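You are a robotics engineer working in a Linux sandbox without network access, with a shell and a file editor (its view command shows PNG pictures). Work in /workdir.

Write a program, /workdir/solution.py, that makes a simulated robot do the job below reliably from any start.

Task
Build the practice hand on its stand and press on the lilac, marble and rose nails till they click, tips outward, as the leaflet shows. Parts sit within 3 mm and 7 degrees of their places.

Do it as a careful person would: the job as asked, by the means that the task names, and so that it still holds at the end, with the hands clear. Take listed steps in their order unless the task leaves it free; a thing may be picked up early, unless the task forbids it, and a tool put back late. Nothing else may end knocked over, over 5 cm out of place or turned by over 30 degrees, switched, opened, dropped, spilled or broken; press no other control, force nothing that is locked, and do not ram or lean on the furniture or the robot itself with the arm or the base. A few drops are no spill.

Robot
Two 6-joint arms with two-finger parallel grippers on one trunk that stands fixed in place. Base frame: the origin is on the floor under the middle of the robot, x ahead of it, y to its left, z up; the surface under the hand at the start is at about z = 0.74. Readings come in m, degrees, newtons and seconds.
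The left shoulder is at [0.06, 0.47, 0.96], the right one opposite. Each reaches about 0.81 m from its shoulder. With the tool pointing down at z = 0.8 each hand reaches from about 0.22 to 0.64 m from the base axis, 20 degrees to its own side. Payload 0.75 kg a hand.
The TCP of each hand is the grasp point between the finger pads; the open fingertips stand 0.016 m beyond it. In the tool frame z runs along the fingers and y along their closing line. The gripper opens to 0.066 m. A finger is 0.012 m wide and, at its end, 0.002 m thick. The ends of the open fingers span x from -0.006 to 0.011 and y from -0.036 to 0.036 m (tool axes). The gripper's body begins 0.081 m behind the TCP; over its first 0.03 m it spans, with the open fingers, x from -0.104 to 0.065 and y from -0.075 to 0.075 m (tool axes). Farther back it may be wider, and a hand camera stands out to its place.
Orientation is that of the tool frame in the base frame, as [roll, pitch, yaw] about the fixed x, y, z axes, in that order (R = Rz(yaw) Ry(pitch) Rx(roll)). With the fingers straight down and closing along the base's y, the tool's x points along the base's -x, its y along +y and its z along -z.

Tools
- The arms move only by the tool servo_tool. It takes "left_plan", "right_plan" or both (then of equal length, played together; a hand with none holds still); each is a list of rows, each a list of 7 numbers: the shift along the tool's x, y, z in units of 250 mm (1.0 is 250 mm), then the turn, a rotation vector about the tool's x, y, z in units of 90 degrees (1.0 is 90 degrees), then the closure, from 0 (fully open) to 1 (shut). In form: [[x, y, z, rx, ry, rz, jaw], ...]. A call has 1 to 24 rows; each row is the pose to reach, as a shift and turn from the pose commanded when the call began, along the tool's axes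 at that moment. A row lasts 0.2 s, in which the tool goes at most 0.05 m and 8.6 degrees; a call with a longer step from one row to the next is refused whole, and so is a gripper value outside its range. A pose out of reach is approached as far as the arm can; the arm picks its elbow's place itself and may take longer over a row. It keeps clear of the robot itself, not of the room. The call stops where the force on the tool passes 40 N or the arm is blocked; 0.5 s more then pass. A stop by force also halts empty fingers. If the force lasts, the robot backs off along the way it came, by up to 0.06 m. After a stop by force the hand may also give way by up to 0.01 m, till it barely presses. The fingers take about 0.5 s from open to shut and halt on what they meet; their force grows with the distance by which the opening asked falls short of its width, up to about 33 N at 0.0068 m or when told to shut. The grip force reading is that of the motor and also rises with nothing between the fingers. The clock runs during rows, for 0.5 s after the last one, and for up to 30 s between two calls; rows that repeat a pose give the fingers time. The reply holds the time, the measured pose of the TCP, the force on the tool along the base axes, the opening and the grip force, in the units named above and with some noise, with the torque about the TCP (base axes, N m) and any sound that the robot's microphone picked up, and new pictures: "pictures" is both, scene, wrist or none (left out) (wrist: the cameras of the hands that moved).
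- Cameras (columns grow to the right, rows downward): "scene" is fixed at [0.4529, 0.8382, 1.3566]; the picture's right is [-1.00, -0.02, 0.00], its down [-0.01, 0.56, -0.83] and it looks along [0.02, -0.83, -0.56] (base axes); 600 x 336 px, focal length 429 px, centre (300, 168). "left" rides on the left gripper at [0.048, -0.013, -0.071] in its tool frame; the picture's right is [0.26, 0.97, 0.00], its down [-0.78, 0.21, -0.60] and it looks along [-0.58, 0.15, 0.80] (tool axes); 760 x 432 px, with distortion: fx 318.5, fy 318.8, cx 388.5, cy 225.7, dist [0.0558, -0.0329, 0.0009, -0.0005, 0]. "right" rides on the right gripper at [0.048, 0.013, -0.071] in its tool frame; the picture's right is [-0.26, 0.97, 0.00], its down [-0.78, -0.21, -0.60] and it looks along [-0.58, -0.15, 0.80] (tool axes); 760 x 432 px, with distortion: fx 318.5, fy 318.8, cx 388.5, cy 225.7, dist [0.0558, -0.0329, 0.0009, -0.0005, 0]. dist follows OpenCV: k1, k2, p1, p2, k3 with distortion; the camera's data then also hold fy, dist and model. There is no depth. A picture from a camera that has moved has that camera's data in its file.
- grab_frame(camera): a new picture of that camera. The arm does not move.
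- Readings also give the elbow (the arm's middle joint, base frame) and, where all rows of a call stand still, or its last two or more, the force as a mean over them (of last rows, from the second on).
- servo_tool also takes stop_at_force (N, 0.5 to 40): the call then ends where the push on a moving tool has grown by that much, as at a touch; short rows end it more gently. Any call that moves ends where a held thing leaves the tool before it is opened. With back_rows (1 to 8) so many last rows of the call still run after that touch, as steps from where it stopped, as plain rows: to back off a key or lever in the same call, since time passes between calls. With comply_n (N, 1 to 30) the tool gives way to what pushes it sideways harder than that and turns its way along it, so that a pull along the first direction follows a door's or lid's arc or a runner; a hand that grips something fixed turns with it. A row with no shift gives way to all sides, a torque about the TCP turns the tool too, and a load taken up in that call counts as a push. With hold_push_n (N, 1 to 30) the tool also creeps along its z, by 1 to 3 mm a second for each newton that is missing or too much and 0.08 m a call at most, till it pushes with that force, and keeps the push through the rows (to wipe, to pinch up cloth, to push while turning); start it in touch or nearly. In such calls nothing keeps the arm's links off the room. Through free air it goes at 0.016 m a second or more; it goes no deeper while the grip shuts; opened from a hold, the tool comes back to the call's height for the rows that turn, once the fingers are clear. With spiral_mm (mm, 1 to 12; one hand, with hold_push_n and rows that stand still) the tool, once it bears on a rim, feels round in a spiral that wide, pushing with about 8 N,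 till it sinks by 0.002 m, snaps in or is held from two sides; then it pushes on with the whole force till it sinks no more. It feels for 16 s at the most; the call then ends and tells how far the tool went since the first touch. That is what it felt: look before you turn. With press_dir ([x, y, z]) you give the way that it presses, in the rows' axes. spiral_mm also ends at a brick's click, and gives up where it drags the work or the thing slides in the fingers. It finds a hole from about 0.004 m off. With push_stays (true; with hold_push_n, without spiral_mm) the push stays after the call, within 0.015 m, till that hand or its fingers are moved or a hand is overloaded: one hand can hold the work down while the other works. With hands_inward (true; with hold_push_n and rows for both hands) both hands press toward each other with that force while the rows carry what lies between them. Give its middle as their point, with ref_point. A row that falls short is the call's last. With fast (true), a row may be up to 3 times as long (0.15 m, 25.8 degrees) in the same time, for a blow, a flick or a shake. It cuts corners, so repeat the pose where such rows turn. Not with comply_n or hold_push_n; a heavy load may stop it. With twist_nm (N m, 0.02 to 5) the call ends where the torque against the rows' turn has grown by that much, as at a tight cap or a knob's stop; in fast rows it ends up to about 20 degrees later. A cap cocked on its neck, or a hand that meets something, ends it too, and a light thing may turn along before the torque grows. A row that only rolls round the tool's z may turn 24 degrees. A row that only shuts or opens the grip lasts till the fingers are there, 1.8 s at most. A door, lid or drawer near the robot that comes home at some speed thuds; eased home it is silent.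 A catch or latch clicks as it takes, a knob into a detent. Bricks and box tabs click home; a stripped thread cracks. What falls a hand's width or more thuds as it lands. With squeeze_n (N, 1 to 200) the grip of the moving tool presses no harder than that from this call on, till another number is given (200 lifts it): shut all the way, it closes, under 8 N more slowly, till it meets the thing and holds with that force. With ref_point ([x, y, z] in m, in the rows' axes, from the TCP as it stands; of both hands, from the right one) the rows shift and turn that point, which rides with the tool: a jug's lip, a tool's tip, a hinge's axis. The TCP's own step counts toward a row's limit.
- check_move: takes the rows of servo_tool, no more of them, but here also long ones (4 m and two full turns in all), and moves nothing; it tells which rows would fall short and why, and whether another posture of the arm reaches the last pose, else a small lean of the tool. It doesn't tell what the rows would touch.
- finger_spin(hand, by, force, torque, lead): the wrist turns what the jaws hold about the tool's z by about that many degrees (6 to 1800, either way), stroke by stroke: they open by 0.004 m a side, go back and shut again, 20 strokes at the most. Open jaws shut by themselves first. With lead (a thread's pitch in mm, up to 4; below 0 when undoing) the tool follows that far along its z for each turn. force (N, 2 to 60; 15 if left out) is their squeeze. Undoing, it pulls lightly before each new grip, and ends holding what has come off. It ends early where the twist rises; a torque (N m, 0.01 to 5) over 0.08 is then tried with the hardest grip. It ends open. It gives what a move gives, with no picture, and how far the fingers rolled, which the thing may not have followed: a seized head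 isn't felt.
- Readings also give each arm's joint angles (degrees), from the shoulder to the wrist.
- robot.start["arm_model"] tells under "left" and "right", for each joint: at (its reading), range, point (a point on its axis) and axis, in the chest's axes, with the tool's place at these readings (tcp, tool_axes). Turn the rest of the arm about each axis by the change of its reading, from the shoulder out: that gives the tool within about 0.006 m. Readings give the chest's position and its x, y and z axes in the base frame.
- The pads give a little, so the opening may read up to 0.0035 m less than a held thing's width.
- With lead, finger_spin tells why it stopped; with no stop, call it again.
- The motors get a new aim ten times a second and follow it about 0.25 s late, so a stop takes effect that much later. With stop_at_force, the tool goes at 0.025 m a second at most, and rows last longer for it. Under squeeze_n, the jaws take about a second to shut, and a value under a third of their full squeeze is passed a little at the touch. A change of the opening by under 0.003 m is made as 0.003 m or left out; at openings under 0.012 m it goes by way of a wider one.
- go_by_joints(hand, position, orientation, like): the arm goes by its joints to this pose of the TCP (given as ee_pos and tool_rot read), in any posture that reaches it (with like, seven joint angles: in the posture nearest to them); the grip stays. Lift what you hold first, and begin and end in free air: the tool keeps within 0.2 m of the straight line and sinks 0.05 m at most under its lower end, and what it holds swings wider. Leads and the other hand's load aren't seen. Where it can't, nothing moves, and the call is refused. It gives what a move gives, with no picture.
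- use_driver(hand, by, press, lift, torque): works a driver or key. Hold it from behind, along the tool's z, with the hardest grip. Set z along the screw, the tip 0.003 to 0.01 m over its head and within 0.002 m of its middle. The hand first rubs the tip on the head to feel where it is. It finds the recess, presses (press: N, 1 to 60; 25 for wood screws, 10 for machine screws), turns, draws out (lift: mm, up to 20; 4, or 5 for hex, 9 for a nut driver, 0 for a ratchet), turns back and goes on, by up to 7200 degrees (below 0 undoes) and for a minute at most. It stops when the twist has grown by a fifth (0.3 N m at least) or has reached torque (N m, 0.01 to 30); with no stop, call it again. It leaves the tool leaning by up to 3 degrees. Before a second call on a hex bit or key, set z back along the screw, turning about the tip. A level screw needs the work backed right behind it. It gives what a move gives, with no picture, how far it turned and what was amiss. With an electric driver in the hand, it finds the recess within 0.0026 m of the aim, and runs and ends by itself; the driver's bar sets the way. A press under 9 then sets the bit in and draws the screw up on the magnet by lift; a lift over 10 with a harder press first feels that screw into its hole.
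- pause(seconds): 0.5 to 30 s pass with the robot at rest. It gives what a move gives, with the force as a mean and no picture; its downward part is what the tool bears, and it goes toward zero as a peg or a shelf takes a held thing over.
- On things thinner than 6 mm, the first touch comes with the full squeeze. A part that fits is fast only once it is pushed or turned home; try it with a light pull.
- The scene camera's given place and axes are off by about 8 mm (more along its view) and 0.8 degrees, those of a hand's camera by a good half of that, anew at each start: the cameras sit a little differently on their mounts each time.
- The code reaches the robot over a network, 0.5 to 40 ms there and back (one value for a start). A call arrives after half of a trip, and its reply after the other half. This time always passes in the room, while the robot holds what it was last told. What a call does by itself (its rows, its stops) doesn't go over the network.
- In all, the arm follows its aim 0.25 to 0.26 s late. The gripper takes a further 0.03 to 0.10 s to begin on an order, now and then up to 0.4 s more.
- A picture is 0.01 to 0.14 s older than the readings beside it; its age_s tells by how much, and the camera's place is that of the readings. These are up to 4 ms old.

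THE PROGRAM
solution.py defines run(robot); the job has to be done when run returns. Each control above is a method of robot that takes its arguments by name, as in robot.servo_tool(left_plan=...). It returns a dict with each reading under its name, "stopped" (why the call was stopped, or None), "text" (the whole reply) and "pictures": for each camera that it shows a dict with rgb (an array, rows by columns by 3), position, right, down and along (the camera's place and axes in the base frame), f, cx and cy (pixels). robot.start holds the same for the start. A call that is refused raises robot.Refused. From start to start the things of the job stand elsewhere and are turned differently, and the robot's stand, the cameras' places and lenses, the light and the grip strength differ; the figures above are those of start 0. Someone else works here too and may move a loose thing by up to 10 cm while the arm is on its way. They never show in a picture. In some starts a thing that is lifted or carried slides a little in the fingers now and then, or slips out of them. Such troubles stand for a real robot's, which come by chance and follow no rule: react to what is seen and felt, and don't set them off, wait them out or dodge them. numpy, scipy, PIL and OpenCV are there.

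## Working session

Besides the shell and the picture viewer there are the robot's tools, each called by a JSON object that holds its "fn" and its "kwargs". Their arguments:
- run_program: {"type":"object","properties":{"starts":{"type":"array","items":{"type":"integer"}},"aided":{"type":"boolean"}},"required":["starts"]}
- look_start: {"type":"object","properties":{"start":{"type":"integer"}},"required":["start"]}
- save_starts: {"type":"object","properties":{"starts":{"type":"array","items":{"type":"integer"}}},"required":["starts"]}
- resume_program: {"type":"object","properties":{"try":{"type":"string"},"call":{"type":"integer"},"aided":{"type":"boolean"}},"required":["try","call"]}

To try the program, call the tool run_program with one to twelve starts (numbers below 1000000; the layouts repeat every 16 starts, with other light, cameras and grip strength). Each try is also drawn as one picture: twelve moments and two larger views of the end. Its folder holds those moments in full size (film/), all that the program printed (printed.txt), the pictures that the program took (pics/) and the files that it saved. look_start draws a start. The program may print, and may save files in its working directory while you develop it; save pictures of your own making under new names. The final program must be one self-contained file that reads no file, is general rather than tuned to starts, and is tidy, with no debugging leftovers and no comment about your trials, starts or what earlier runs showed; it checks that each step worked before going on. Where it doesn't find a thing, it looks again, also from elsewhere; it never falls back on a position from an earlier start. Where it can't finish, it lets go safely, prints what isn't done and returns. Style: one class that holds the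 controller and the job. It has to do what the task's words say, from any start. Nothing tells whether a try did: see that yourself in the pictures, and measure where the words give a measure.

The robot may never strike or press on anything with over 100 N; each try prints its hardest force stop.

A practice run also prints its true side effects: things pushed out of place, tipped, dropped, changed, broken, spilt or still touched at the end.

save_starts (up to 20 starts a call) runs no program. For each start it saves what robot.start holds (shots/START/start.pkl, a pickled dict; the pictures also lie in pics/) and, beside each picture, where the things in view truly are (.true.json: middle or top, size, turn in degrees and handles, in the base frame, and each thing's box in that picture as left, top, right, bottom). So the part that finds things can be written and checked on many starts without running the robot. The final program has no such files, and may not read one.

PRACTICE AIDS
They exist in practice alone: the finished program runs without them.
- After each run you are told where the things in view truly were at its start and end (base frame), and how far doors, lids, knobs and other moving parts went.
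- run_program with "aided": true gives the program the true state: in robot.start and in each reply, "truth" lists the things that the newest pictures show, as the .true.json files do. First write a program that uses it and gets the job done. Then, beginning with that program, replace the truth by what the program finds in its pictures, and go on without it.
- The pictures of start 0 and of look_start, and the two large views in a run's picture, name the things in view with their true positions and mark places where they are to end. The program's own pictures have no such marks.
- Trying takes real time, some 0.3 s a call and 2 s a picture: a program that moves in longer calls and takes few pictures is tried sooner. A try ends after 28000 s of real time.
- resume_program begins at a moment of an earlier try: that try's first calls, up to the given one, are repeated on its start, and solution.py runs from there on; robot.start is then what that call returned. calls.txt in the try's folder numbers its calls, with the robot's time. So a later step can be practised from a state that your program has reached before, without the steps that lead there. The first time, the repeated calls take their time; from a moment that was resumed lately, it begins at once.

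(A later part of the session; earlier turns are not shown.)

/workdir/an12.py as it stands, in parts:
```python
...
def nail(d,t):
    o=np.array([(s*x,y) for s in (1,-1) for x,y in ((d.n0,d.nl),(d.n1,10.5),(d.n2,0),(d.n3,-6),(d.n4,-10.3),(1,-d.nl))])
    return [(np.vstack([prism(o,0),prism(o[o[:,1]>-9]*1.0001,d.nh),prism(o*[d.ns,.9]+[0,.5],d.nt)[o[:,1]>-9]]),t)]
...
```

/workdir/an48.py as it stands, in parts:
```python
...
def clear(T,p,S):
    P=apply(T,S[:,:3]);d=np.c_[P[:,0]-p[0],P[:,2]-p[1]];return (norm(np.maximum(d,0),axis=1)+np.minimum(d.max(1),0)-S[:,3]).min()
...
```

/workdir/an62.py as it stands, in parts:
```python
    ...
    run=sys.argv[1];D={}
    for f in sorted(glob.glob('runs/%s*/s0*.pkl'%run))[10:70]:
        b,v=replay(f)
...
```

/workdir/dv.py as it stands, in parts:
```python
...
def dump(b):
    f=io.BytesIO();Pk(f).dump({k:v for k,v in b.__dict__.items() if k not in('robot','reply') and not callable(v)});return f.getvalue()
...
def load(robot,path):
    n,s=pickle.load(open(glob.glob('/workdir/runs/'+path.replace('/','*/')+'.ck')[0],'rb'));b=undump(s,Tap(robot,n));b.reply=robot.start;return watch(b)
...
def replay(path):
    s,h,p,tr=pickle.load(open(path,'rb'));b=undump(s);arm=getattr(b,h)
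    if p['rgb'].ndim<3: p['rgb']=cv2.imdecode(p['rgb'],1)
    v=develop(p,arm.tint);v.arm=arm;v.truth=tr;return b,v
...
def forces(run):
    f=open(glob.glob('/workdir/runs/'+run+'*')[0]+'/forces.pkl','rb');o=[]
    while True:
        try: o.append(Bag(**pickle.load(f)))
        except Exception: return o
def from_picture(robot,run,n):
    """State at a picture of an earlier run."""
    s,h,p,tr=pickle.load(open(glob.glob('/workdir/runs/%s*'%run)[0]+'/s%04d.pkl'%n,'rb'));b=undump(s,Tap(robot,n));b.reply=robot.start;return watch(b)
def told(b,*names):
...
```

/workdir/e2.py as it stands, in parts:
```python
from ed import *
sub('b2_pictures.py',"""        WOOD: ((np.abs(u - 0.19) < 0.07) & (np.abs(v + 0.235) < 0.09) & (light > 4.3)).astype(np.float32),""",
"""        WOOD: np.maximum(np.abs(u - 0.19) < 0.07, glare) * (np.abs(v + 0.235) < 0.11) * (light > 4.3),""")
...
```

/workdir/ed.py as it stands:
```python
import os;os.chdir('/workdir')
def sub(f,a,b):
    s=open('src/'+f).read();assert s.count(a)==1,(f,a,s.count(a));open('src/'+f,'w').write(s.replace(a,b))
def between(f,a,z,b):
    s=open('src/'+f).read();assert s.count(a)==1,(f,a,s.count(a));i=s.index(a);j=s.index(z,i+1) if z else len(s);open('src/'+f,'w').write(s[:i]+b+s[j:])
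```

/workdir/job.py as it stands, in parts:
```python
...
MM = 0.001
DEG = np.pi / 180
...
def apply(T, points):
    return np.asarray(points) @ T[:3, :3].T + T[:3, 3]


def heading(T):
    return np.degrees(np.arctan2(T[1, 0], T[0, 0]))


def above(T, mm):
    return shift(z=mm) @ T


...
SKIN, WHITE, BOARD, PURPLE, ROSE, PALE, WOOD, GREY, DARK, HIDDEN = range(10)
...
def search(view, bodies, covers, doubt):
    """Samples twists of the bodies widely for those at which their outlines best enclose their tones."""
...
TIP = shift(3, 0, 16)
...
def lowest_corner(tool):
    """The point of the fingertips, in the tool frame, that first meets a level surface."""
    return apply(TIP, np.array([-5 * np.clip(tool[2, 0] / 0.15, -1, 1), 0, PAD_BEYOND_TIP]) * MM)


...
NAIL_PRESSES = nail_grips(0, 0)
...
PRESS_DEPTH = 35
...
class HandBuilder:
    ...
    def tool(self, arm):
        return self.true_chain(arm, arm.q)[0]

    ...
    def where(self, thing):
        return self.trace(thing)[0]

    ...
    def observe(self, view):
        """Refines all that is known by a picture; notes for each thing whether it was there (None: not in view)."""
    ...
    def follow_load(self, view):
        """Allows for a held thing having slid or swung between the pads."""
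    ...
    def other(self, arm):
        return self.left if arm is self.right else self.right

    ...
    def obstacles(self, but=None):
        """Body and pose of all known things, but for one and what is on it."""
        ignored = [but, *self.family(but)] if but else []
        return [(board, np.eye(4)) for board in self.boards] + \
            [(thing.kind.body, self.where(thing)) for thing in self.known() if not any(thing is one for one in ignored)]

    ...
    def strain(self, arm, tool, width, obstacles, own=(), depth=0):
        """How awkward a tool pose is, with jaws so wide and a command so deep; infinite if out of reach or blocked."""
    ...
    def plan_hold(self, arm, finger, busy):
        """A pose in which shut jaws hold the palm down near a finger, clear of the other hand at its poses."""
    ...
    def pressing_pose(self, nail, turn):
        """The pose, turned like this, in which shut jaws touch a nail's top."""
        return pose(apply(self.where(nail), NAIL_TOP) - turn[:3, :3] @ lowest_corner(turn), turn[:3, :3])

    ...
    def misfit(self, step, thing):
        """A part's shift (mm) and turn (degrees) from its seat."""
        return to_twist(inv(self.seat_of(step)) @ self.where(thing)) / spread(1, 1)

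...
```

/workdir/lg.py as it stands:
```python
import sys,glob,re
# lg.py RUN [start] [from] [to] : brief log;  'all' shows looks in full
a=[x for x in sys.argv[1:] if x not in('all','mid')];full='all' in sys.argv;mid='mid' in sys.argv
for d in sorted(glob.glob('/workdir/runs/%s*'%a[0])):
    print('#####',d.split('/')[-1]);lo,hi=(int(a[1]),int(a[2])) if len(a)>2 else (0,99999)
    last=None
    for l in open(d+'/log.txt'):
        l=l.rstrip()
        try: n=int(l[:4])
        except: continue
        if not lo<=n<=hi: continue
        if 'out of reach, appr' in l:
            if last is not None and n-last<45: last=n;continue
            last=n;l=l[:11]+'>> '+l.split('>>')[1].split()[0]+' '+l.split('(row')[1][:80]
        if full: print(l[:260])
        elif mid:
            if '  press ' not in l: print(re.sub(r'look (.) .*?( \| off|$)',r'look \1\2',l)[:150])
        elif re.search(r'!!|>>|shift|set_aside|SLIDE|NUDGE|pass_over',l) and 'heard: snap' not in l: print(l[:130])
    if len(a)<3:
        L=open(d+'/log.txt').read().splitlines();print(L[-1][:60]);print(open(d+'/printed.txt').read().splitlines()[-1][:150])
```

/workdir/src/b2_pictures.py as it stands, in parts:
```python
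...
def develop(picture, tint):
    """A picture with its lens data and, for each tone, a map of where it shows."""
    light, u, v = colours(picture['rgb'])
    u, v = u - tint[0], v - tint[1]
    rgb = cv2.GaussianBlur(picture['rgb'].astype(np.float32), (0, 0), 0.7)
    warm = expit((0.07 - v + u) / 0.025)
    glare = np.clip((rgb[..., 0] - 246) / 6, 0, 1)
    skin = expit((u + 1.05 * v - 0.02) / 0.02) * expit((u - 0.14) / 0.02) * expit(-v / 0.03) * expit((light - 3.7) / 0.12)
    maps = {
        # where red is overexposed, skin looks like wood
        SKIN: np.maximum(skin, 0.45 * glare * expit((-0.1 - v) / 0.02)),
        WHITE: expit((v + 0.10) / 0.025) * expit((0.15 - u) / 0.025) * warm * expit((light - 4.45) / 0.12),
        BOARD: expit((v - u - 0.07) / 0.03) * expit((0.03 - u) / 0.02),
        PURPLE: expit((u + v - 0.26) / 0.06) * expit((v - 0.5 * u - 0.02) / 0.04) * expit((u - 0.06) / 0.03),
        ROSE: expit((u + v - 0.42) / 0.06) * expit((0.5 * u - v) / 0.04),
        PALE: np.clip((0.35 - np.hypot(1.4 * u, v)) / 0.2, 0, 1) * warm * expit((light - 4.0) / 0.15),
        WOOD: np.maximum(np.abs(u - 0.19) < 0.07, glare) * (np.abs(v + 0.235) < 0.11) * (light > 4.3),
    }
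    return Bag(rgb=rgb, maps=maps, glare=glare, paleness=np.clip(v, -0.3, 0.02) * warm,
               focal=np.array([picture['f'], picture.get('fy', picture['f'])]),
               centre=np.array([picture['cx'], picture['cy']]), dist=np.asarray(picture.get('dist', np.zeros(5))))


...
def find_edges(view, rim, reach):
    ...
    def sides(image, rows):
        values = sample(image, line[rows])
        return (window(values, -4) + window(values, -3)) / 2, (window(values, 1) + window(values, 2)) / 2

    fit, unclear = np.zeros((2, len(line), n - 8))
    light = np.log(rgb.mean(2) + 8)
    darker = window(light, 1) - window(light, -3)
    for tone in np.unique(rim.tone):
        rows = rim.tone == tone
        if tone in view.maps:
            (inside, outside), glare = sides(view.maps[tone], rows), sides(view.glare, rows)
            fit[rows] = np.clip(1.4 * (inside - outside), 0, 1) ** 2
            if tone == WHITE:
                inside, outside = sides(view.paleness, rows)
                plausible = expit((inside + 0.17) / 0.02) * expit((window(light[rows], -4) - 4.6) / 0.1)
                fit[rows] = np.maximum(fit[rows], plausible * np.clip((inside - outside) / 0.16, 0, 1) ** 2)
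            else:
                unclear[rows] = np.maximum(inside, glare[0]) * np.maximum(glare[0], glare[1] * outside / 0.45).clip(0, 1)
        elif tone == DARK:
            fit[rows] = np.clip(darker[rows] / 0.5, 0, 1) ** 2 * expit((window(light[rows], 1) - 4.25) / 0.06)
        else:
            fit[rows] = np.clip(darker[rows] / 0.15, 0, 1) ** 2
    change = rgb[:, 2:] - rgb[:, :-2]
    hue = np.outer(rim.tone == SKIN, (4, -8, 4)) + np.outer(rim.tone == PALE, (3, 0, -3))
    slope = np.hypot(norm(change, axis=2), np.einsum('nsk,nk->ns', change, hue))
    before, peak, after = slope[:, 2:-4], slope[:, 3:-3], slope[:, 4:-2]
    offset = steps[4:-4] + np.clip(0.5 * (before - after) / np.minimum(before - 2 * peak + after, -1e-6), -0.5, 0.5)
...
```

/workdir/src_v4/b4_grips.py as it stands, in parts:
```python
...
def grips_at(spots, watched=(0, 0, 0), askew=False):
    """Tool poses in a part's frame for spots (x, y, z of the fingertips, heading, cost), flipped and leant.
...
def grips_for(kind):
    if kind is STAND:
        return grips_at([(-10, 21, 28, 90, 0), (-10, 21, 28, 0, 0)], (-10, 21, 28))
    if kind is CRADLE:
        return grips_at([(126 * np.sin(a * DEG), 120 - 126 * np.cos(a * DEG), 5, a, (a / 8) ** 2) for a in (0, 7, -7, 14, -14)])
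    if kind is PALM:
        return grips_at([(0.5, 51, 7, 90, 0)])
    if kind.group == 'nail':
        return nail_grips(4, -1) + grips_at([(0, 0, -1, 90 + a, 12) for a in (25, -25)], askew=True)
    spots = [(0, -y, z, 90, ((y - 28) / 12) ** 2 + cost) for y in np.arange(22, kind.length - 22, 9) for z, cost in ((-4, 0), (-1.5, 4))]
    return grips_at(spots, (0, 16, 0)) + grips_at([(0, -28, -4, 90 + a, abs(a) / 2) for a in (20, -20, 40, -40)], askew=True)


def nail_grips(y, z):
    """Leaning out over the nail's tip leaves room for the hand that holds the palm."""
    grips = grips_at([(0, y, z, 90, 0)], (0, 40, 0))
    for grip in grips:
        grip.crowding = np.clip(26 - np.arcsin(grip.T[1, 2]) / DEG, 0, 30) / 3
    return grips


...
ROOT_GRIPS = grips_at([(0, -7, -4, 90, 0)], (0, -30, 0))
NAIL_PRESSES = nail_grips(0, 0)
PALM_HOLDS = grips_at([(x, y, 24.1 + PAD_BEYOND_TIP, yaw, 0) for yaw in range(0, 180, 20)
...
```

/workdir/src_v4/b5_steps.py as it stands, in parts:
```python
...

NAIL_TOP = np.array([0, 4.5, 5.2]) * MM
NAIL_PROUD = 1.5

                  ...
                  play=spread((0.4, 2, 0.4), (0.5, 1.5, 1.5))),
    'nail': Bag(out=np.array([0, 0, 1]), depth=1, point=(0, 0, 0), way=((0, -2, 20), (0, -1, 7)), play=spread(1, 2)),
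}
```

View /workdir/v/a.png

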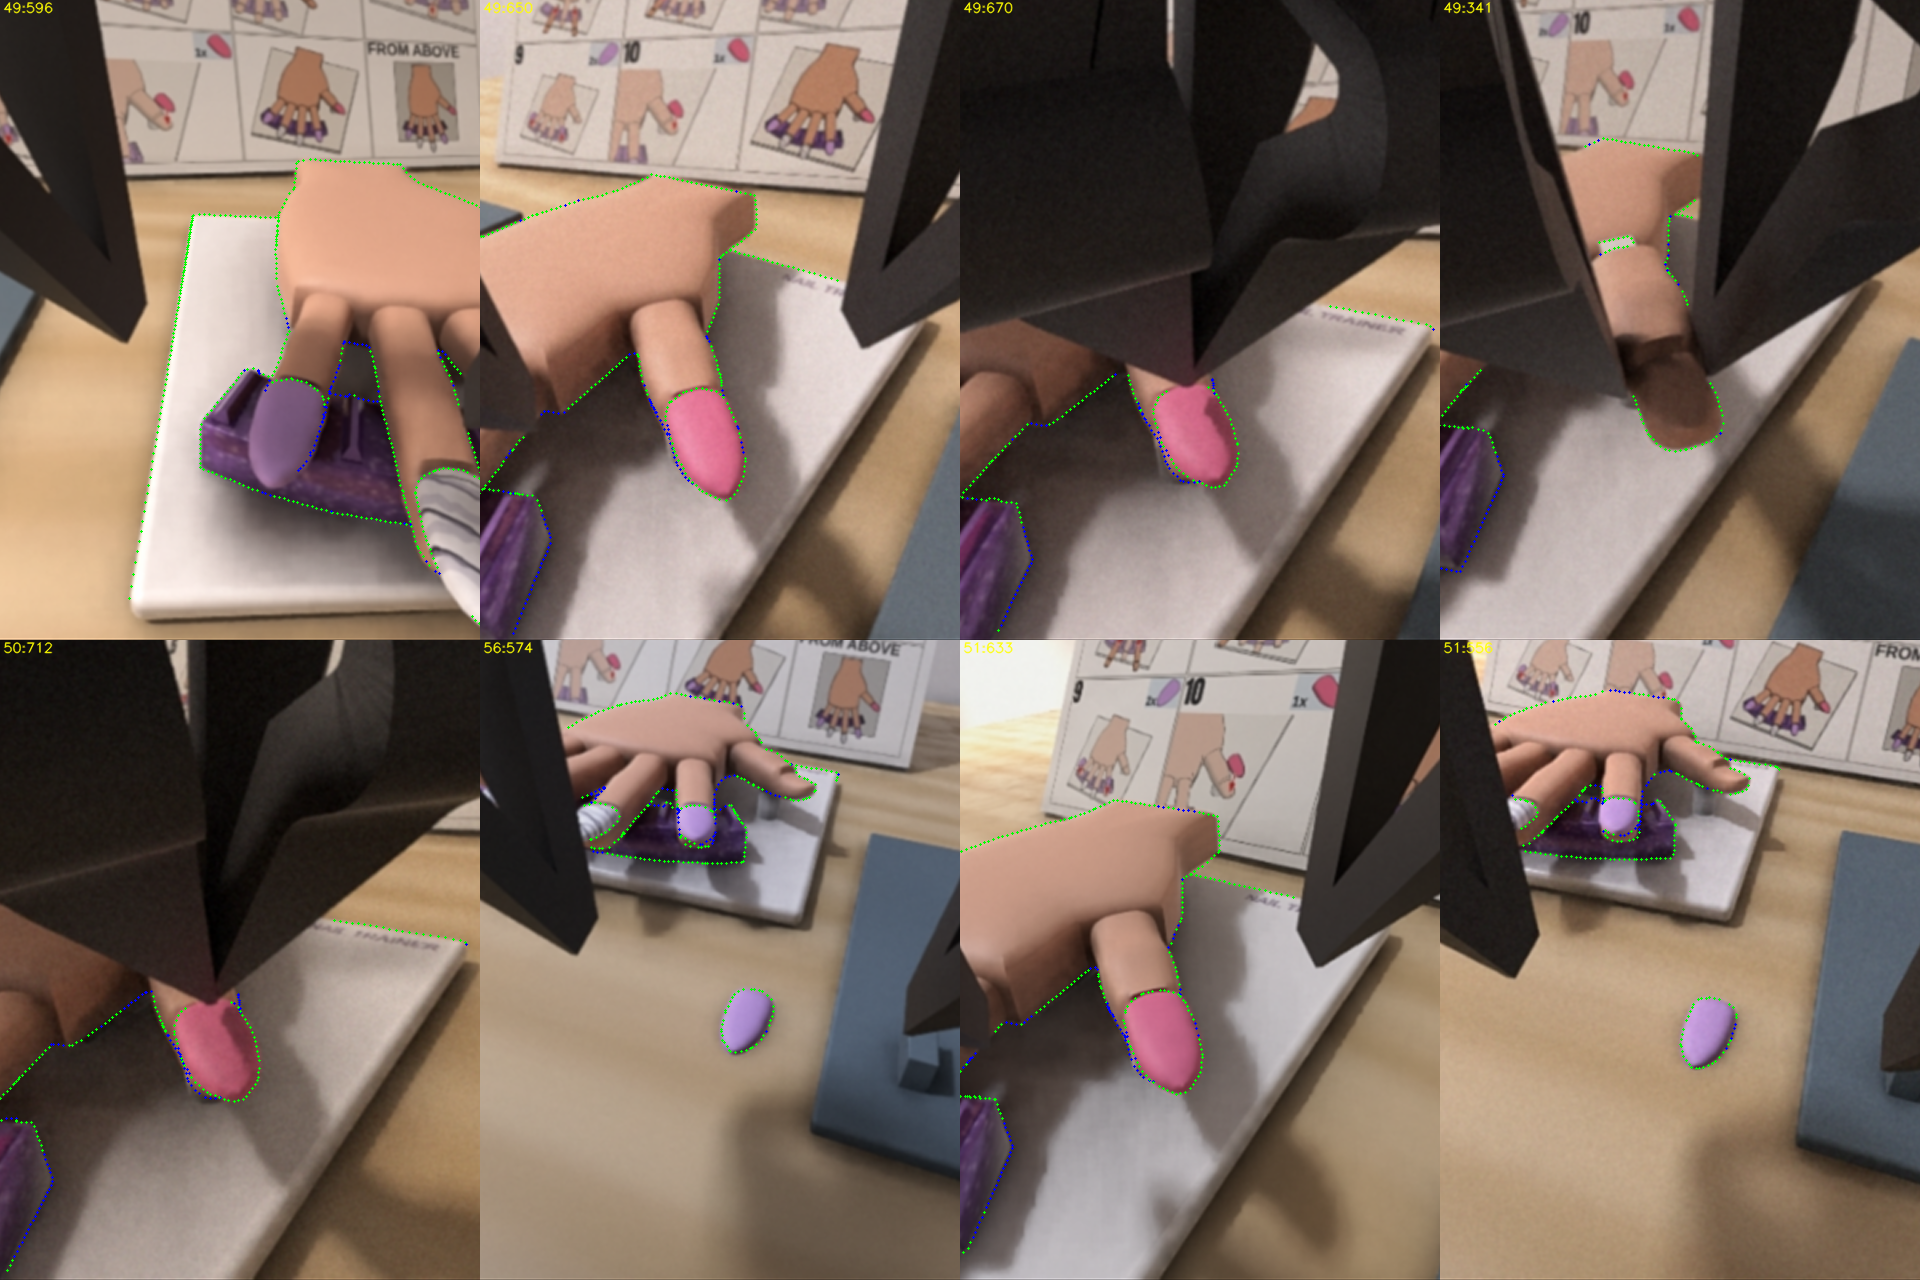

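```bash
cd /workdir && cat > e3.py <<'E'
from ed import *
sub('b2_pictures.py',"""    return Bag(rgb=rgb, maps=maps, glare=glare, paleness=np.clip(v, -0.3, 0.02) * warm,
""","""    # in tinted shade, a tone still stands out from its surroundings in some grade, where it is plausible at all
    grades = {SKIN: (u, skin), WHITE: (np.clip(v, -0.3, 0.02) * warm, expit((v + 0.17) / 0.02) * expit((light - 4.6) / 0.1))}
    return Bag(rgb=rgb, maps=maps, grades=grades, glare=glare,
""")
between('b2_pictures.py',"            if tone == WHITE:","        elif tone == DARK:","""            if tone != WHITE:
                unclear[rows] = np.maximum(inside, glare[0]) * np.maximum(glare[0], glare[1] * outside / 0.45).clip(0, 1)
            if tone in view.grades:
                grade, plausible = (sides(image, rows) for image in view.grades[tone])
                fit[rows] = np.maximum(fit[rows], plausible[0] * np.clip((grade[0] - grade[1]) / 0.16, 0, 1) ** 2)
""")
E
python3 e3.py && ./build.sh && cat > an66.py <<'E'
# regression of the picture matching: hits and estimates on stored looks;  an66.py tag
import sys,importlib
if sys.argv[1]=='old': sys.modules['job']=importlib.import_module('job_old')
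from dv import *
out={}
for s in(49,50,51,55,56,60):
    d='runs/041_start%d'%s
    for f in sorted(glob.glob(d+'/s0*.pkl'))[12::3]:
        b,v=replay(f);v.q=v.arm.q;v.width=v.arm.width
        if v.arm.load: b.follow_load(v)
        b.observe(v);st=b.steps[b.now.name] if hasattr(b,'now') else None
        off=b.misfit(st,v.arm.load) if st and v.arm.load and st.on and v.arm.load.kind is st.kind else None
        out[f]=([(k,t.kind.group,t.hit,t.shown) for k,t in enumerate(b.things) if t.T is not None and t.seen is not None],off,st and st.name)
pickle.dump(out,open('/tmp/r_%s.pkl'%sys.argv[1],'wb'))
E
cat > an67.py <<'E'
import pickle,sys,numpy as np
np.set_printoptions(precision=2,suppress=True)
a,b=(pickle.load(open('/tmp/r_%s.pkl'%t,'rb')) for t in sys.argv[1:3])
for g in('stand','cradle','palm','finger','nail'):
    for r in a,b:
        h=np.array([x[2] for f in r for x in r[f][0] if x[1]==g and x[3]>.3]);print(g,len(h),'mean %.3f <.4: %d <.55: %d'%(h.mean(),(h<.4).sum(),(h<.55).sum()),end='   ')
    print()
D=[(f[-17:-4],a[f][2],b[f][1]-a[f][1]) for f in a if a[f][1] is not None and np.abs(a[f][1][:3]).max()<40]
X=np.array([d[2] for d in D]);print(len(D),X.mean(0),X.std(0))
for d in D:
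    if np.abs(d[2][:3]).max()>.4: print(d)
E
(python3 an66.py old &  python3 an66.py new; wait); python3 an67.py old new
```

```text
stand 77 mean 0.801 <.4: 0 <.55: 1   stand 77 mean 0.832 <.4: 0 <.55: 0   
cradle 135 mean 0.674 <.4: 6 <.55: 16   cradle 135 mean 0.674 <.4: 6 <.55: 16   
palm 80 mean 0.735 <.4: 1 <.55: 4   palm 80 mean 0.800 <.4: 0 <.55: 0   
finger 568 mean 0.745 <.4: 8 <.55: 28   finger 565 mean 0.781 <.4: 2 <.55: 14   
nail 383 mean 0.817 <.4: 2 <.55: 6   nail 385 mean 0.819 <.4: 2 <.55: 5   
84 [ 0.    0.01  0.   -0.    0.01  0.  ] [0.05 0.05 0.06 0.1  0.05 0.03]
```

```bash
cd /workdir && python3 lg.py 041_start60 25 75 mid | grep -i "shift\|grasp" | cut -c1-120;  python3 lg.py 041_start60 346 440 all | cut -c1-150 | sed 's/look \(.\).*| off/look \1 off/' | head -70; python3 lg.py 041_start60 575 610 all | cut -c1-150 | sed 's/look \(.\).*| off/look \1 off/' | grep "press r\|press l" | tail -12
```

```text
  30  127s shift [-150.  -35.    0.]
  30  127s grasp stand left cost 4 lean 32 at [518.1  16.9 740. ]
  55  178s grasp cradle bar left cost 2 lean 23 at [345.5 155.7 745.1]
##### 041_start60
 346  906s   aligned  | off [-0.1 -0.1  2.1  0.6  0.1  0.1]
 346  906s let_go
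 350  913s   look r off [ 0.  -0.1  1.5 -0.2  0. 
 350  913s press_on
 353  996s   look r off [0.1 0.5 1.5 0.4 0.  0.5]
 353  996s hold_palm
 356 1001s   look l stan:0.79/0.3 crad:0.67/0.5 palm:0.76/0.5 long:0.79/0.7 marb:0.85/0.7 medi:0.86/0.7 medi:0.66/0.7 shor:0.85/0.7 thum:0.84/0.3  | o
 361 1006s   press l [-1.1 -0.1  1.3] [-0.6  0.3  4.7]
 362 1009s   press l [-3.2 -2.   0.8] [-1.3  4.  13.5]
 363 1011s   press l [-2.6 -0.9  0.9] [ 0.3 -3.8 19.1]
 364 1014s   press l [-2.9 -0.8  0.6] [ 1.3 -2.6 29.1]
 368 1024s   look r off [ 0.2  0.9  1.4  0.5 -0.1
 376 1045s   press r [-1.7 -0.4 -2.4] [3.9 4.6 1.9]
 377 1049s   press r [-2.3 -0.1 -0.7] [-0.9 -0.3  2.4]
 378 1052s   press r [-2.6 -0.6 -2.6] [-7.2 -9.5  4.2]
 379 1055s   press r [-2.   0.7 -4.2] [ 5.   6.6 15.6]
 380 1058s   press r [-2.2 -0.1 -4.1] [-5.1 -5.6 16.5]
 381 1061s   press r [-2.1  0.2 -4.5] [-0.2 -1.2 28.4]
 382 1064s   press r [-2.1  0.3 -4.5] [-1.6 -1.8 28.9]
 383 1066s    >> stopped in row 4 (right hand): the force on the tool passed its limit at 41 N (the readings are from after the stop); the commanded p
 383 1066s   !! in press the right hand was stopped
 383 1066s recover
 386 1072s review
 391 1088s   look r stan:0.77/0.5 crad:0.47/0.5 palm:0.34/0.6 long:0.49/0.7 marb:0.78/0.8 medi:0.57/0.7 medi:0.47/0.7 shor:0.72/0.6 thum:0.36/0.6 marb
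 391 1088s == middle nail failures 1
 391 1088s press_on
 391 1127s   !! in press_on the middle nail cannot be pressed as the stand is placed
 391 1127s recover
 391 1127s review
 393 1149s   look r stan:0.78/0.5 crad:0.52/0.5 palm:0.65/0.6 long:0.82/0.6 marb:0.80/0.8 medi:0.84/0.7 medi:0.84/0.6 shor:0.86/0.6 thum:0.81/0.6 marb
 393 1149s == middle nail failures 2
 393 1149s press_on
 393 1199s   !! in press_on the middle nail cannot be pressed as the stand is placed
 393 1199s recover
 393 1199s review
 395 1212s   look r stan:0.77/0.5 crad:0.60/0.4 palm:0.49/0.5 long:0.78/0.7 marb:0.82/0.8 medi:0.86/0.7 medi:0.84/0.6 shor:0.87/0.7 thum:0.78/0.6 marb
 395 1212s == middle nail failures 3
 395 1212s press_on
 395 1272s   !! in press_on the middle nail cannot be pressed as the stand is placed
 395 1272s recover
 395 1272s review
 397 1289s   look r stan:0.77/0.5 crad:0.62/0.4 palm:0.62/0.6 long:0.78/0.7 marb:0.88/0.8 medi:0.85/0.7 medi:0.85/0.6 shor:0.87/0.7 thum:0.75/0.6 marb
 397 1289s == middle nail failures 4
 397 1289s press_on
 400 1348s   look r stan:0.85/0.1 crad:0.71/0.3 palm:0.58/0.2 long:0.65/0.6 marb:0.86/1.0 medi:0.69/0.6 medi:0.76/0.8 shor:0.66/0.3 thum:0.78/0.5  | o
 400 1348s hold_palm
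 404 1357s   look l stan:0.76/0.5 crad:0.66/0.3 palm:0.68/0.6 long:0.77/0.8 marb:0.87/0.9 medi:0.87/0.6 medi:0.83/0.5 shor:0.87/0.5 thum:0.58/0.6  | o
 409 1364s   press l [-0.8 -0.2  1.3] [-1.   1.2  2.3]
 410 1367s   press l [1.1 0.5 1. ] [0.5 0.2 5.4]
 411 1371s   press l [1.3 0.9 0.7] [-0.6  2.3 12.4]
 412 1374s   press l [1.2 1.  0.5] [-1.3  1.3 17.4]
 413 1378s   press l [1.3 1.  0.4] [ 0.4  0.1 24.6]
 417 1390s   look r off [0.2 0.  1.7 1.2 0.1 2.4]
 420 1401s   press r [0.3 0.8 7. ] [ -8.3 -11.2   0.4]
 421 1405s   press r [-1.5  0.6  3. ] [1.2 1.9 2.3]
 422 1408s   press r [-3.3 -2.1 -2.8] [ -8.2 -10.6   2.9]
 423 1412s   press r [-2.9 -0.5 -3.5] [-7.8 -9.7  5.6]
 424 1416s   press r [-2.8 -0.2 -4.5] [-3.4 -4.1 13.4]
 425 1419s   press r [-2.7  0.4 -4.9] [-7.1 -8.4 19. ]
 426 1423s   press r [-2.7  0.6 -5.1] [-7.2 -7.6 23.5]
 427 1426s   press r [-2.7  0.3 -5.3] [-0.8 -1.1 32.1]
 435 1446s   !! in press_on the middle nail did not click
 435 1446s recover
 436 1448s review
 439 1457s   look r stan:0.78/0.5 crad:0.56/0.4 palm:0.41/0.6 long:0.76/0.7 marb:0.83/0.8 medi:0.85/0.7 medi:0.76/0.7 shor:0.87/0.6 thum:0.64/0.6  | o
 439 1457s == middle nail failures 5
 439 1457s press_on
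 439 1507s   !! in press_on the middle nail cannot be pressed as the stand is placed
 439 1507s recover
 584 2122s   press r [-0.8 -2.   0.8] [-1.8 -1.   2.7]
 585 2126s   press r [-0.2 -1.3  0.6] [-4.  -6.9  8.5]
 586 2129s   press r [ 0.3 -0.9  0.2] [-5.5 -6.7 18.4]
 587 2132s   press r [ 0.4 -0.8  0.1] [-6.7 -7.  26.2]
 596 2161s   press l [-0.6  1.8 -2. ] [-0.7  3.   2.3]
 597 2164s   press l [-0.5  1.4 -3. ] [ 4.7 -5.   7.1]
 598 2166s   press l [-0.5  1.7 -3.4] [ 2.8 -2.2 13. ]
 599 2169s   press l [-0.5  1.8 -3.8] [-1.2  9.  17. ]
 600 2172s   press l [-0.4  1.9 -4.7] [ 0.8  6.5 25.9]
 601 2175s   press l [-0.8  1.8 -6.1] [ 2.8  4.9 30.8]
```

```bash
cd /workdir && ls runs/041_start60/ | grep -v "^s0" | tr '\n' ' '; ls runs/041_start60/film | tr '\n' ' '; cat show.py; python3 show.py 041_start60 0.66 3 - 346 350 353 355 391 400
```

```text
calls.txt cradle_bar.ck cradle_bar_held.ck film film.png forces.pkl index_finger.ck index_finger_held.ck index_nail.ck index_nail_held.ck little_finger.ck little_finger_held.ck little_nail.ck little_nail_held.ck log.txt middle_finger.ck middle_finger_held.ck middle_nail.ck middle_nail_held.ck palm.ck palm_held.ck pics printed.txt ring_finger.ck ring_finger_held.ck ring_nail.ck ring_nail_held.ck solution.py survey.ck thumb.ck thumb_held.ck thumb_nail.ck thumb_nail_held.ck 00_0s.png 01_56s.png 02_117s.png 03_185s.png 04_292s.png 05_458s.png 06_703s.png 07_910s.png 08_1145s.png 09_1415s.png 10_1853s.png 11_2269s.png from dv import *
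# show.py run scale cols crop|- n...   overlays after observing
run=glob.glob('/workdir/runs/'+sys.argv[1]+'*')[0];sc=float(sys.argv[2]);crop=None if sys.argv[4]=='-' else tuple(map(int,sys.argv[4].split(',')));ims=[]
F=sorted(glob.glob(run+'/s*.pkl'));num=lambda f:int(f[-8:-4]);raw='raw' in sys.argv;sel=[]
for a in sys.argv[5:]:
    if a=='raw': continue
    x,_,y=a.partition('-');sel+=[f for f in F if int(x)<=num(f)<=int(y or x)]
for f in sel:
    b,v=replay(f)
    if raw:
        for t in b.things: t.T=None
    else: v.arm.load and b.follow_load(v);b.observe(v);print(num(f),hits(b))
    ims.append(overlay(b,v,sc,crop,tag=str(num(f))))
grid(ims,int(sys.argv[3]))
350 crad:0.60/0.3 palm:0.51/0.0 long:0.78/0.6 marb:0.86/1.0 medi:0.81/0.6 medi:0.82/0.7 shor:0.72/0.2
353 stan:0.80/0.0 crad:0.81/0.1 long:0.84/0.1 marb:0.85/0.8 medi:0.85/0.2 medi:0.78/0.1 shor:0.81/0.1
391 stan:0.79/0.5 crad:0.48/0.5 palm:0.79/0.6 long:0.75/0.7 marb:0.80/0.7 medi:0.80/0.7 medi:0.69/0.7 shor:0.83/0.6 thum:0.80/0.6 marb:0.86/0.5
400 stan:0.87/0.1 crad:0.72/0.3 palm:0.72/0.2 long:0.68/0.6 marb:0.86/1.0 medi:0.77/0.6 medi:0.78/0.8 shor:0.76/0.3 thum:0.84/0.5
```

View /workdir/v/a.png

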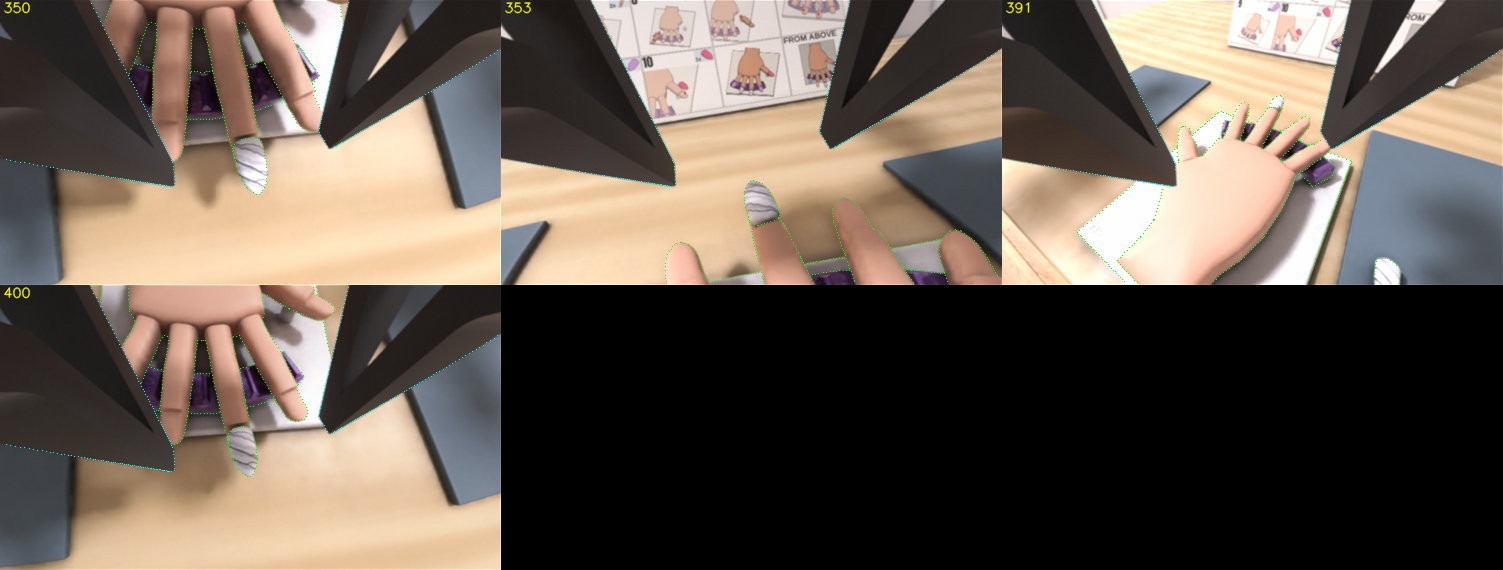

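```bash
cd /workdir && cat > an68.py <<'E'
from dv import *
# presses: force before and at the click, depth
for d in sorted(glob.glob('runs/'+sys.argv[1]+'*')):
    L=open(d+'/log.txt').read().splitlines();o=[];P=[];step=None;snap=False
    def flush(tag):
        global P
        if P:
            mine=[p for p in P if p[0]==P[-1][0]];hold=[p for p in P if p[0]!=P[-1][0]]
            o.append('%s%s %s>%.0f z%.1f h%.0f%s'%(step[:3],mine[-1][0],'%.0f'%mine[-2][2][2] if len(mine)>1 else '-',mine[-1][2][2],mine[-1][1][2],hold[-1][2][2] if hold else 0,tag))
        P=[]
    for l in L:
        m=re.search(r'== (.*) failures',l)
        if m: step=m.group(1)
        if 'hold_palm' in l: P=[];on=True
        m=re.search(r'press (.) \[(.*)\] \[(.*)\]',l)
        if m and step and 'nail' in step: P.append((m.group(1),np.array(m.group(2).split(),float),np.array(m.group(3).split(),float)))
        if '== DONE' in l and 'nail' in l: flush('')
        if '!! in press' in l: flush(' FAIL')
    print(d[-3:],' | '.join(o))
E
python3 an68.py 041; python3 an68.py 039
```

```text
t48 
t49 midr 12>16 z-4.5 h30 | rinl 19>27 z-3.9 h25 | indr 22>29 z-4.4 h29 | litl 8>14 z-3.6 h25 | thur 21>28 z-4.4 h33
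t50 midr 15>22 z-5.0 h30 | rinl 25>32 z-3.8 h29 | indr 6>14 z-4.5 h25 | litl 12>19 z-3.5 h29 | thur 15>22 z-4.7 h27
t51 midr 14>20 z-4.4 h29 | rinl 30>33 z-5.3 h28 | indr 14>20 z-3.8 h29 | litl 6>13 z-4.2 h28 | thur 14>20 z-4.3 h26
t52 
t53 midr 8>14 z-4.0 h29 | rinl 28>32 z-5.3 h26 FAIL
t55 midr 14>20 z-4.3 h28 | rinl 18>26 z-5.1 h27 | indr 23>30 z-4.5 h30 | litl 11>20 z-4.9 h26 | thur 6>14 z-4.1 h28
t56 midr 8>14 z-4.4 h30 | rinl 18>27 z-4.9 h30 | indr 15>22 z-3.5 h29 | litl 17>22 z-4.5 h32 | thur 20>27 z-4.7 h26
t57 midr 17>20 z-2.3 h25
t58 midr 11>19 z-4.1 h26
t59 midr 19>28 z-5.0 h25
t60 midr 28>29 z-4.5 h29 FAIL | midr 24>32 z-5.3 h25 FAIL | midr 27>33 z-4.7 h27 FAIL | midl 31>38 z-5.5 h27 FAIL | midl 21>35 z-5.3 h27 FAIL | midl 26>31 z-6.1 h26 | rinr 24>26 z-5.7 h27 | indl 28>33 z-5.2 h27 | litr 19>23 z-4.1 h26 | thul 13>21 z-3.8 h27
t16 midr 4>3 z-41.5 h25 FAIL
t22 midr 19>24 z-4.3 h28 | rinr 24>32 z-4.8 h27 | indr 13>21 z-4.4 h26 | litl 15>21 z-4.2 h25 | thur 5>13 z-3.6 h27
t34 
t44 
```

```bash
cd /workdir && cat > an69.py <<'E'
from dv import *
# presses in the nail's frame
for d in sorted(sum((glob.glob('runs/'+a+'*') for a in sys.argv[1:]),[])):
    if not os.path.exists(d+'/forces.pkl'): continue
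    L=open(d+'/log.txt').read().splitlines();F=forces(d[5:]);snaps=[int(l[:4]) for l in L if 'heard' in l and 'snap' in l]
    pics=[int(f[-8:-4]) for f in sorted(glob.glob(d+'/s*.pkl'))];G={}
    for f in F:
        if 'press_on' in f.who and 'press' in f.who and 'hold_palm' not in f.who: G.setdefault(max(p for p in pics if p<f.n),[]).append(f)
    for n,fs in G.items():
        b,v=replay(d+'/s%04d.pkl'%n);v.q=v.arm.q;v.width=v.arm.width;b.observe(v);st=b.steps[b.now.name];N=b.where(st.thing);f=fs[-1];p=fs[-2] if len(fs)>1 else f
        tip=lambda f:apply(inv(N),apply(f.tool,lowest_corner(f.tool)))*1e3
        z=N[:3,:3].T@f.tool[:3,2];cam=N[:3,:3].T@f.tool[:3,0]
        print(d[-2:],st.name[:3],f.arm[0],'CLICK' if f.n in snaps else 'no   ','F %2.0f>%2.0f'%(p.f[2],f.f[2]),'tip',tip(f),'lean %3.0f'%(-np.arcsin(z[1])/DEG),'cam','tip ' if cam[1]<0 else 'root','side F',N[:2,:2].T@p.f[:2],'nail',b.misfit(st,st.thing)[[0,1,2,3,5]])
E
python3 an69.py 041 039_start22 | sed 's/  */ /g'
```

```text
22 mid r CLICK F 19>24 tip [0. 1.5 0.9] lean -23 cam tip side F [ 0.6 -0. ] nail [-0.3 -0.9 1.7 0.3 1.5]
22 rin r CLICK F 24>32 tip [-0.7 0.3 0.4] lean -30 cam tip side F [4.7 1. ] nail [-0.1 -0.8 1.8 0.3 -0. ]
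22 ind r CLICK F 13>21 tip [ 0.7 -0. 0.8] lean -22 cam tip side F [-1.4 1.3] nail [-1.1 0.7 1.6 0.3 1.6]
22 lit l CLICK F 15>21 tip [-0.3 1.5 1. ] lean -24 cam tip side F [1.8 0.7] nail [ 0.3 -0.7 1.6 0. 1.7]
22 thu r CLICK F 5>13 tip [-0.1 1.8 1.6] lean -24 cam tip side F [-0.6 -5.4] nail [ 0.2 -0.6 1.5 0.1 -0.1]
49 mid r CLICK F 12>16 tip [0.6 2.8 0.7] lean -31 cam tip side F [1.1 0.7] nail [0. 0.4 1.6 0.3 1. ]
49 rin l CLICK F 19>27 tip [-0.3 3.2 1.3] lean -31 cam tip side F [-0.7 -0. ] nail [-0.3 -0.8 1.5 0.1 -0.2]
49 ind r CLICK F 22>29 tip [-0.2 2.7 0.8] lean -31 cam tip side F [-0.5 -1. ] nail [-0.1 -0.1 1.7 0.2 0.7]
49 lit l CLICK F 8>14 tip [-1.2 2.9 1.7] lean -23 cam tip side F [1.4 0.4] nail [ 0.5 -0.3 1.7 0.5 3.1]
49 thu r CLICK F 21>28 tip [0.2 2.3 0.8] lean -32 cam tip side F [0.3 1.4] nail [-0.1 0.3 1.8 0.1 0.4]
50 mid r CLICK F 15>22 tip [0.6 3.1 0.2] lean -39 cam tip side F [ 7.9 -2.5] nail [ 0.1 -0.6 1.5 -0.4 -0.2]
50 rin l CLICK F 25>32 tip [0.5 2.5 1.4] lean -31 cam tip side F [ 0.7 -1.1] nail [ 0.1 -0.1 1.6 0.3 0.4]
50 ind r CLICK F 6>14 tip [-1. 2.6 0.7] lean -32 cam tip side F [-4.3 3.3] nail [ 0.1 -0.9 1.7 -0.2 3.7]
50 lit l CLICK F 12>19 tip [-0.9 2.8 1.7] lean -23 cam tip side F [-0.5 -1.3] nail [-0.4 0.1 1.6 0.4 0.2]
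50 thu r CLICK F 15>22 tip [0.3 1.5 0.5] lean -31 cam tip side F [-0.5 -8.3] nail [-0.3 0.3 1.7 -0.5 0.3]
51 mid r CLICK F 14>20 tip [-0.2 2.3 0.7] lean -31 cam tip side F [ 0.5 -0.2] nail [ 0.4 -0.5 1.6 -0.1 0.3]
51 rin l CLICK F 30>33 tip [ 0.9 1.8 -0.1] lean -31 cam tip side F [-2.1 -1.7] nail [ 0.8 -0.9 1.6 1.1 2.2]
51 ind r CLICK F 14>20 tip [-0.7 2.3 1.4] lean -31 cam tip side F [ 1.7 -1.4] nail [1.3 1.3 1.6 0.3 0.8]
51 lit l CLICK F 6>13 tip [-0.8 2.9 1. ] lean -23 cam tip side F [-1.4 -3. ] nail [-0.4 -0. 1.7 0.3 -0.1]
51 thu r CLICK F 14>20 tip [0.5 2.8 1. ] lean -32 cam tip side F [-0.2 -0.8] nail [ 0.5 -0.3 1.6 0.3 0. ]
53 mid r CLICK F 8>14 tip [-0.5 2.8 1.1] lean -31 cam tip side F [-4.5 2.6] nail [ 0. 1. 1.4 -0.3 0.3]
53 rin l no F 28>32 tip [ 0.6 1.9 -0.3] lean -32 cam tip side F [-3.3 -4.3] nail [ 0.1 0.4 1.9 -2. 1.1]
55 mid r CLICK F 14>20 tip [0.3 2.4 0.9] lean -31 cam tip side F [-3.4 3.8] nail [ 0.4 -0. 1.6 -0. -1.5]
55 rin l CLICK F 18>26 tip [0.5 2.6 0.1] lean -31 cam tip side F [-4.3 -1.7] nail [-0.2 0. 1.5 0.4 -0.7]
55 ind r CLICK F 23>30 tip [-0.4 2.1 0.7] lean -31 cam tip side F [-2.9 2.9] nail [0.2 0.1 1.6 0.3 0.1]
55 lit l CLICK F 11>20 tip [-0.4 2.7 0.3] lean -32 cam tip side F [2.5 0.7] nail [ 0.4 -0.4 1.9 0.1 -2.2]
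55 thu r CLICK F 6>14 tip [0.1 1.6 1.1] lean -32 cam tip side F [ 0.7 -2.3] nail [-0.1 -0.1 1.6 0.2 -0.5]
56 mid r CLICK F 8>14 tip [-0.4 1.4 0.9] lean -31 cam tip side F [ 4.4 -2.1] nail [ 0.1 -0. 1.6 0.3 -0.9]
56 rin l CLICK F 18>27 tip [0.1 2.8 0.3] lean -31 cam tip side F [ 0.1 -0.7] nail [ 0. -0.7 1.6 -0.2 -2.7]
56 ind r CLICK F 15>22 tip [-0.1 2.9 1.7] lean -31 cam tip side F [0.5 0.7] nail [1.4 1. 1.2 1.4 1.1]
56 lit l CLICK F 17>22 tip [-0.9 3. 0.7] lean -32 cam tip side F [-0.6 -3.7] nail [-0. -0.4 1.8 0.2 -3.7]
56 thu r CLICK F 20>27 tip [0.7 1.4 0.5] lean -31 cam tip side F [1.8 0.2] nail [0.1 0.1 1.6 0. 1. ]
57 mid r CLICK F 17>20 tip [0.3 2.1 2.9] lean -30 cam tip side F [-4.6 1.7] nail [-0.1 0.2 3.4 1.6 -4.3]
58 mid r CLICK F 11>19 tip [-0. 2.3 1. ] lean -31 cam tip side F [ 4. -2.] nail [ 0.1 0.3 1.4 -0.3 1.8]
59 mid r CLICK F 19>28 tip [0.3 2.1 0.2] lean -31 cam tip side F [1.5 0. ] nail [-0.2 0.9 1.4 -0.1 1.4]
60 mid r no F 29> 5 tip [2.2 6.2 1.8] lean 24 cam root side F [-1.7 1.7] nail [0.1 0.9 1.4 0.5 0.5]
60 mid r no F 24>32 tip [ 0.6 7. -0.2] lean 23 cam tip side F [-6.7 8. ] nail [0.2 0. 1.7 1.2 2.4]
60 mid r no F 27>33 tip [0.4 6.5 0.5] lean 30 cam root side F [-2.8 2.5] nail [-0.5 0.9 1.1 2. -2.7]
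60 mid l no F 31>38 tip [ 0.2 6.5 -0.3] lean 31 cam root side F [11.2 5.3] nail [-0.3 1.2 1.6 1.8 -2.2]
60 mid l no F 21>35 tip [-0.1 6.1 -0.2] lean 23 cam tip side F [8.1 3.7] nail [-0.2 0.7 1.6 1.6 -4.5]
60 mid l CLICK F 26>31 tip [ 2. 5.3 -0.8] lean 30 cam tip side F [ 6.5 -0.6] nail [-0.4 -0.7 1.5 0.7 -4.3]
60 rin r CLICK F 24>26 tip [-0.4 6.6 -0.5] lean 16 cam root side F [-1.6 0.6] nail [-0.4 0.6 1.6 0.5 0.2]
60 ind l CLICK F 28>33 tip [-0.1 5.4 -0. ] lean 23 cam tip side F [ 6. -2.6] nail [ 0.3 -0.3 2. 0.2 4.1]
60 lit r CLICK F 19>23 tip [-0.7 3.2 1.2] lean -7 cam root side F [-7.8 3.8] nail [-0.3 -0. 1.7 0.4 -0.3]
60 thu l CLICK F 13>21 tip [0.8 1.7 1.4] lean -31 cam tip side F [ 3.8 -1.3] nail [ 0.4 -0.7 1.6 0.1 0.5]
```

```bash
cd /workdir && cat > an70.py <<'E'
from dv import *
b,v=replay('runs/041_start60/s0393.pkl');b.shunned.clear();nail=b.steps['middle nail'].thing;T=b.where(nail);print(b.where(b.stand)[:3,3],heading(b.where(b.stand)),b.table_edge,b.leaflet,T[:3,3]*1e3)
opts=[]
for arm,press in product(b.arms,NAIL_PRESSES):
    tool=b.pressing_pose(nail,T@press.T);s=b.strain(arm,tool,0,b.obstacles(nail.parent),depth=PRESS_DEPTH)
    if np.isfinite(s):
        t=time.time();h=b.plan_hold(b.other(arm),nail.parent,[above(tool,mm) for mm in(0,20)])
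        print(arm.name,'lean %3.0f'%(-np.arcsin(press.T[1,2])/DEG),'cam','tip ' if press.T[1,0]<0 else 'root','cost %.1f crowd %.1f strain %.1f hold %.1f'%(press.cost,press.crowding,s,h.cost),(h.T@TIP)[:2,3]*1e3 if np.isfinite(h.cost) else '','%.1fs'%(time.time()-t))
E
python3 an70.py
```

```text
[ 0.4 -0.   0.7] 87.33059386851833 0.2630000000000001 [0.6 0. ] [494.8  -5.4 780.3]
left lean  40 cam tip  cost 4.0 crowd 10.0 strain 3.2 hold inf  4.0s
left lean  32 cam tip  cost 2.6 crowd 10.0 strain 5.0 hold inf  3.6s
left lean  32 cam root cost 4.6 crowd 10.0 strain 5.7 hold 16.4 [-20. -18.] 4.2s
left lean  40 cam root cost 6.0 crowd 10.0 strain 3.2 hold inf  4.2s
left lean  48 cam root cost 7.8 crowd 10.0 strain 3.4 hold inf  3.9s
right lean  40 cam tip  cost 4.0 crowd 10.0 strain 0.5 hold inf  3.0s
right lean  32 cam tip  cost 2.6 crowd 10.0 strain 0.6 hold inf  3.3s
right lean  24 cam tip  cost 1.4 crowd 10.0 strain 3.1 hold inf  3.5s
right lean  24 cam root cost 3.4 crowd 10.0 strain 3.7 hold 15.6 [-20. -18.] 3.6s
right lean  32 cam root cost 4.6 crowd 10.0 strain 0.9 hold inf  4.4s
right lean  40 cam root cost 6.0 crowd 10.0 strain 0.0 hold inf  3.1s
right lean  48 cam root cost 7.8 crowd 10.0 strain 1.4 hold inf  3.1s
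```

```bash
cd /workdir && cat > e4.py <<'E'
from ed import *
sub('b4_grips.py',"""        return nail_grips(4, -1) + grips_at""","""        return nail_grips([(0, 4, -1, 90, 0)]) + grips_at""")
sub('b4_grips.py',"""def nail_grips(y, z):""","""def nail_grips(spots):""")
sub('b4_grips.py',"""    grips = grips_at([(0, y, z, 90, 0)], (0, 40, 0))""","""    grips = grips_at(spots, (0, 40, 0))""")
sub('b4_grips.py',"""NAIL_PRESSES = nail_grips(0, 0)""","""NAIL_PRESSES = nail_grips([(0, 0, 0, 90 + a, abs(a) / 15) for a in (0, 35, -35, 60, -60)])""")
sub('b5_steps.py',"""NAIL_TOP = np.array([0, 4.5, 5.2]) * MM
NAIL_PROUD = 1.5""","""NAIL_TOP = np.array([0, 2.7, 5.2]) * MM
# how far over its seat a nail lies before it has clicked, and where it is let go
NAIL_PROUD = 1.5
NAIL_RELEASE = np.array([0, -0.2, 4])""")
sub('b5_steps.py',"way=((0, -2, 20), (0, -1, 7))","way=((0, -2, 22), (0, -1, 9))")
E
python3 e4.py && ./build.sh && sed -i 's/^    if np.isfinite(s):/    if press.cost+press.crowding+s<18:/; s/print(arm.name,/print(arm.name,"yaw %4.0f"%heading(press.T@spin("x",90)@spin("y",90)),/' an70.py && python3 an70.py
```

```text
[ 0.4 -0.   0.7] 87.33059386851833 0.2630000000000001 [0.6 0. ] [494.8  -5.4 780.3]
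left yaw  180 lean  40 cam tip  cost 4.0 crowd 10.0 strain 3.4 hold inf  4.6s
left yaw  180 lean  32 cam tip  cost 2.6 crowd 10.0 strain 5.2 hold inf  4.6s
left yaw  145 lean  32 cam tip  cost 6.3 crowd 10.0 strain 1.1 hold 9.8 [0. 0.] 5.1s
left yaw  145 lean  26 cam tip  cost 4.9 crowd 10.0 strain 0.0 hold 8.3 [-20. -18.] 4.1s
left yaw  145 lean  19 cam tip  cost 3.8 crowd 10.0 strain 1.2 hold 7.8 [-20. -18.] 4.1s
left yaw  -35 lean  19 cam root cost 5.8 crowd 10.0 strain 1.9 hold 8.0 [-20. -18.] 4.4s
left yaw  -35 lean  26 cam root cost 6.9 crowd 10.0 strain 0.0 hold 8.3 [-20. -18.] 4.3s
left yaw  120 lean  15 cam tip  cost 6.6 crowd 10.0 strain 1.0 hold 6.5 [-20. -18.] 3.6s
right yaw  180 lean  40 cam tip  cost 4.0 crowd 10.0 strain 0.5 hold inf  3.3s
right yaw  180 lean  32 cam tip  cost 2.6 crowd 10.0 strain 0.7 hold inf  3.5s
right yaw  180 lean  24 cam tip  cost 1.4 crowd 10.0 strain 3.3 hold inf  3.4s
right yaw   -0 lean  24 cam root cost 3.4 crowd 10.0 strain 4.0 hold 14.6 [-20. -18.] 4.2s
right yaw   -0 lean  32 cam root cost 4.6 crowd 10.0 strain 1.0 hold inf  3.9s
right yaw   -0 lean  40 cam root cost 6.0 crowd 10.0 strain 0.1 hold inf  3.4s
right yaw -145 lean  26 cam tip  cost 4.9 crowd 10.0 strain 0.7 hold 8.3 [ 24. -14.] 3.0s
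right yaw -145 lean  19 cam tip  cost 3.8 crowd 10.0 strain 2.0 hold 7.7 [ 24. -14.] 2.8s
right yaw   35 lean  19 cam root cost 5.8 crowd 10.0 strain 0.5 hold 8.2 [ 24. -14.] 3.1s
right yaw   35 lean  26 cam root cost 6.9 crowd 10.0 strain 0.0 hold 8.3 [ 24. -14.] 3.0s
right yaw -120 lean  15 cam tip  cost 6.6 crowd 10.0 strain 0.0 hold 7.3 [  0. -22.] 2.8s
right yaw -120 lean  12 cam tip  cost 5.4 crowd 10.0 strain 0.4 hold 7.2 [0. 0.] 3.0s
```

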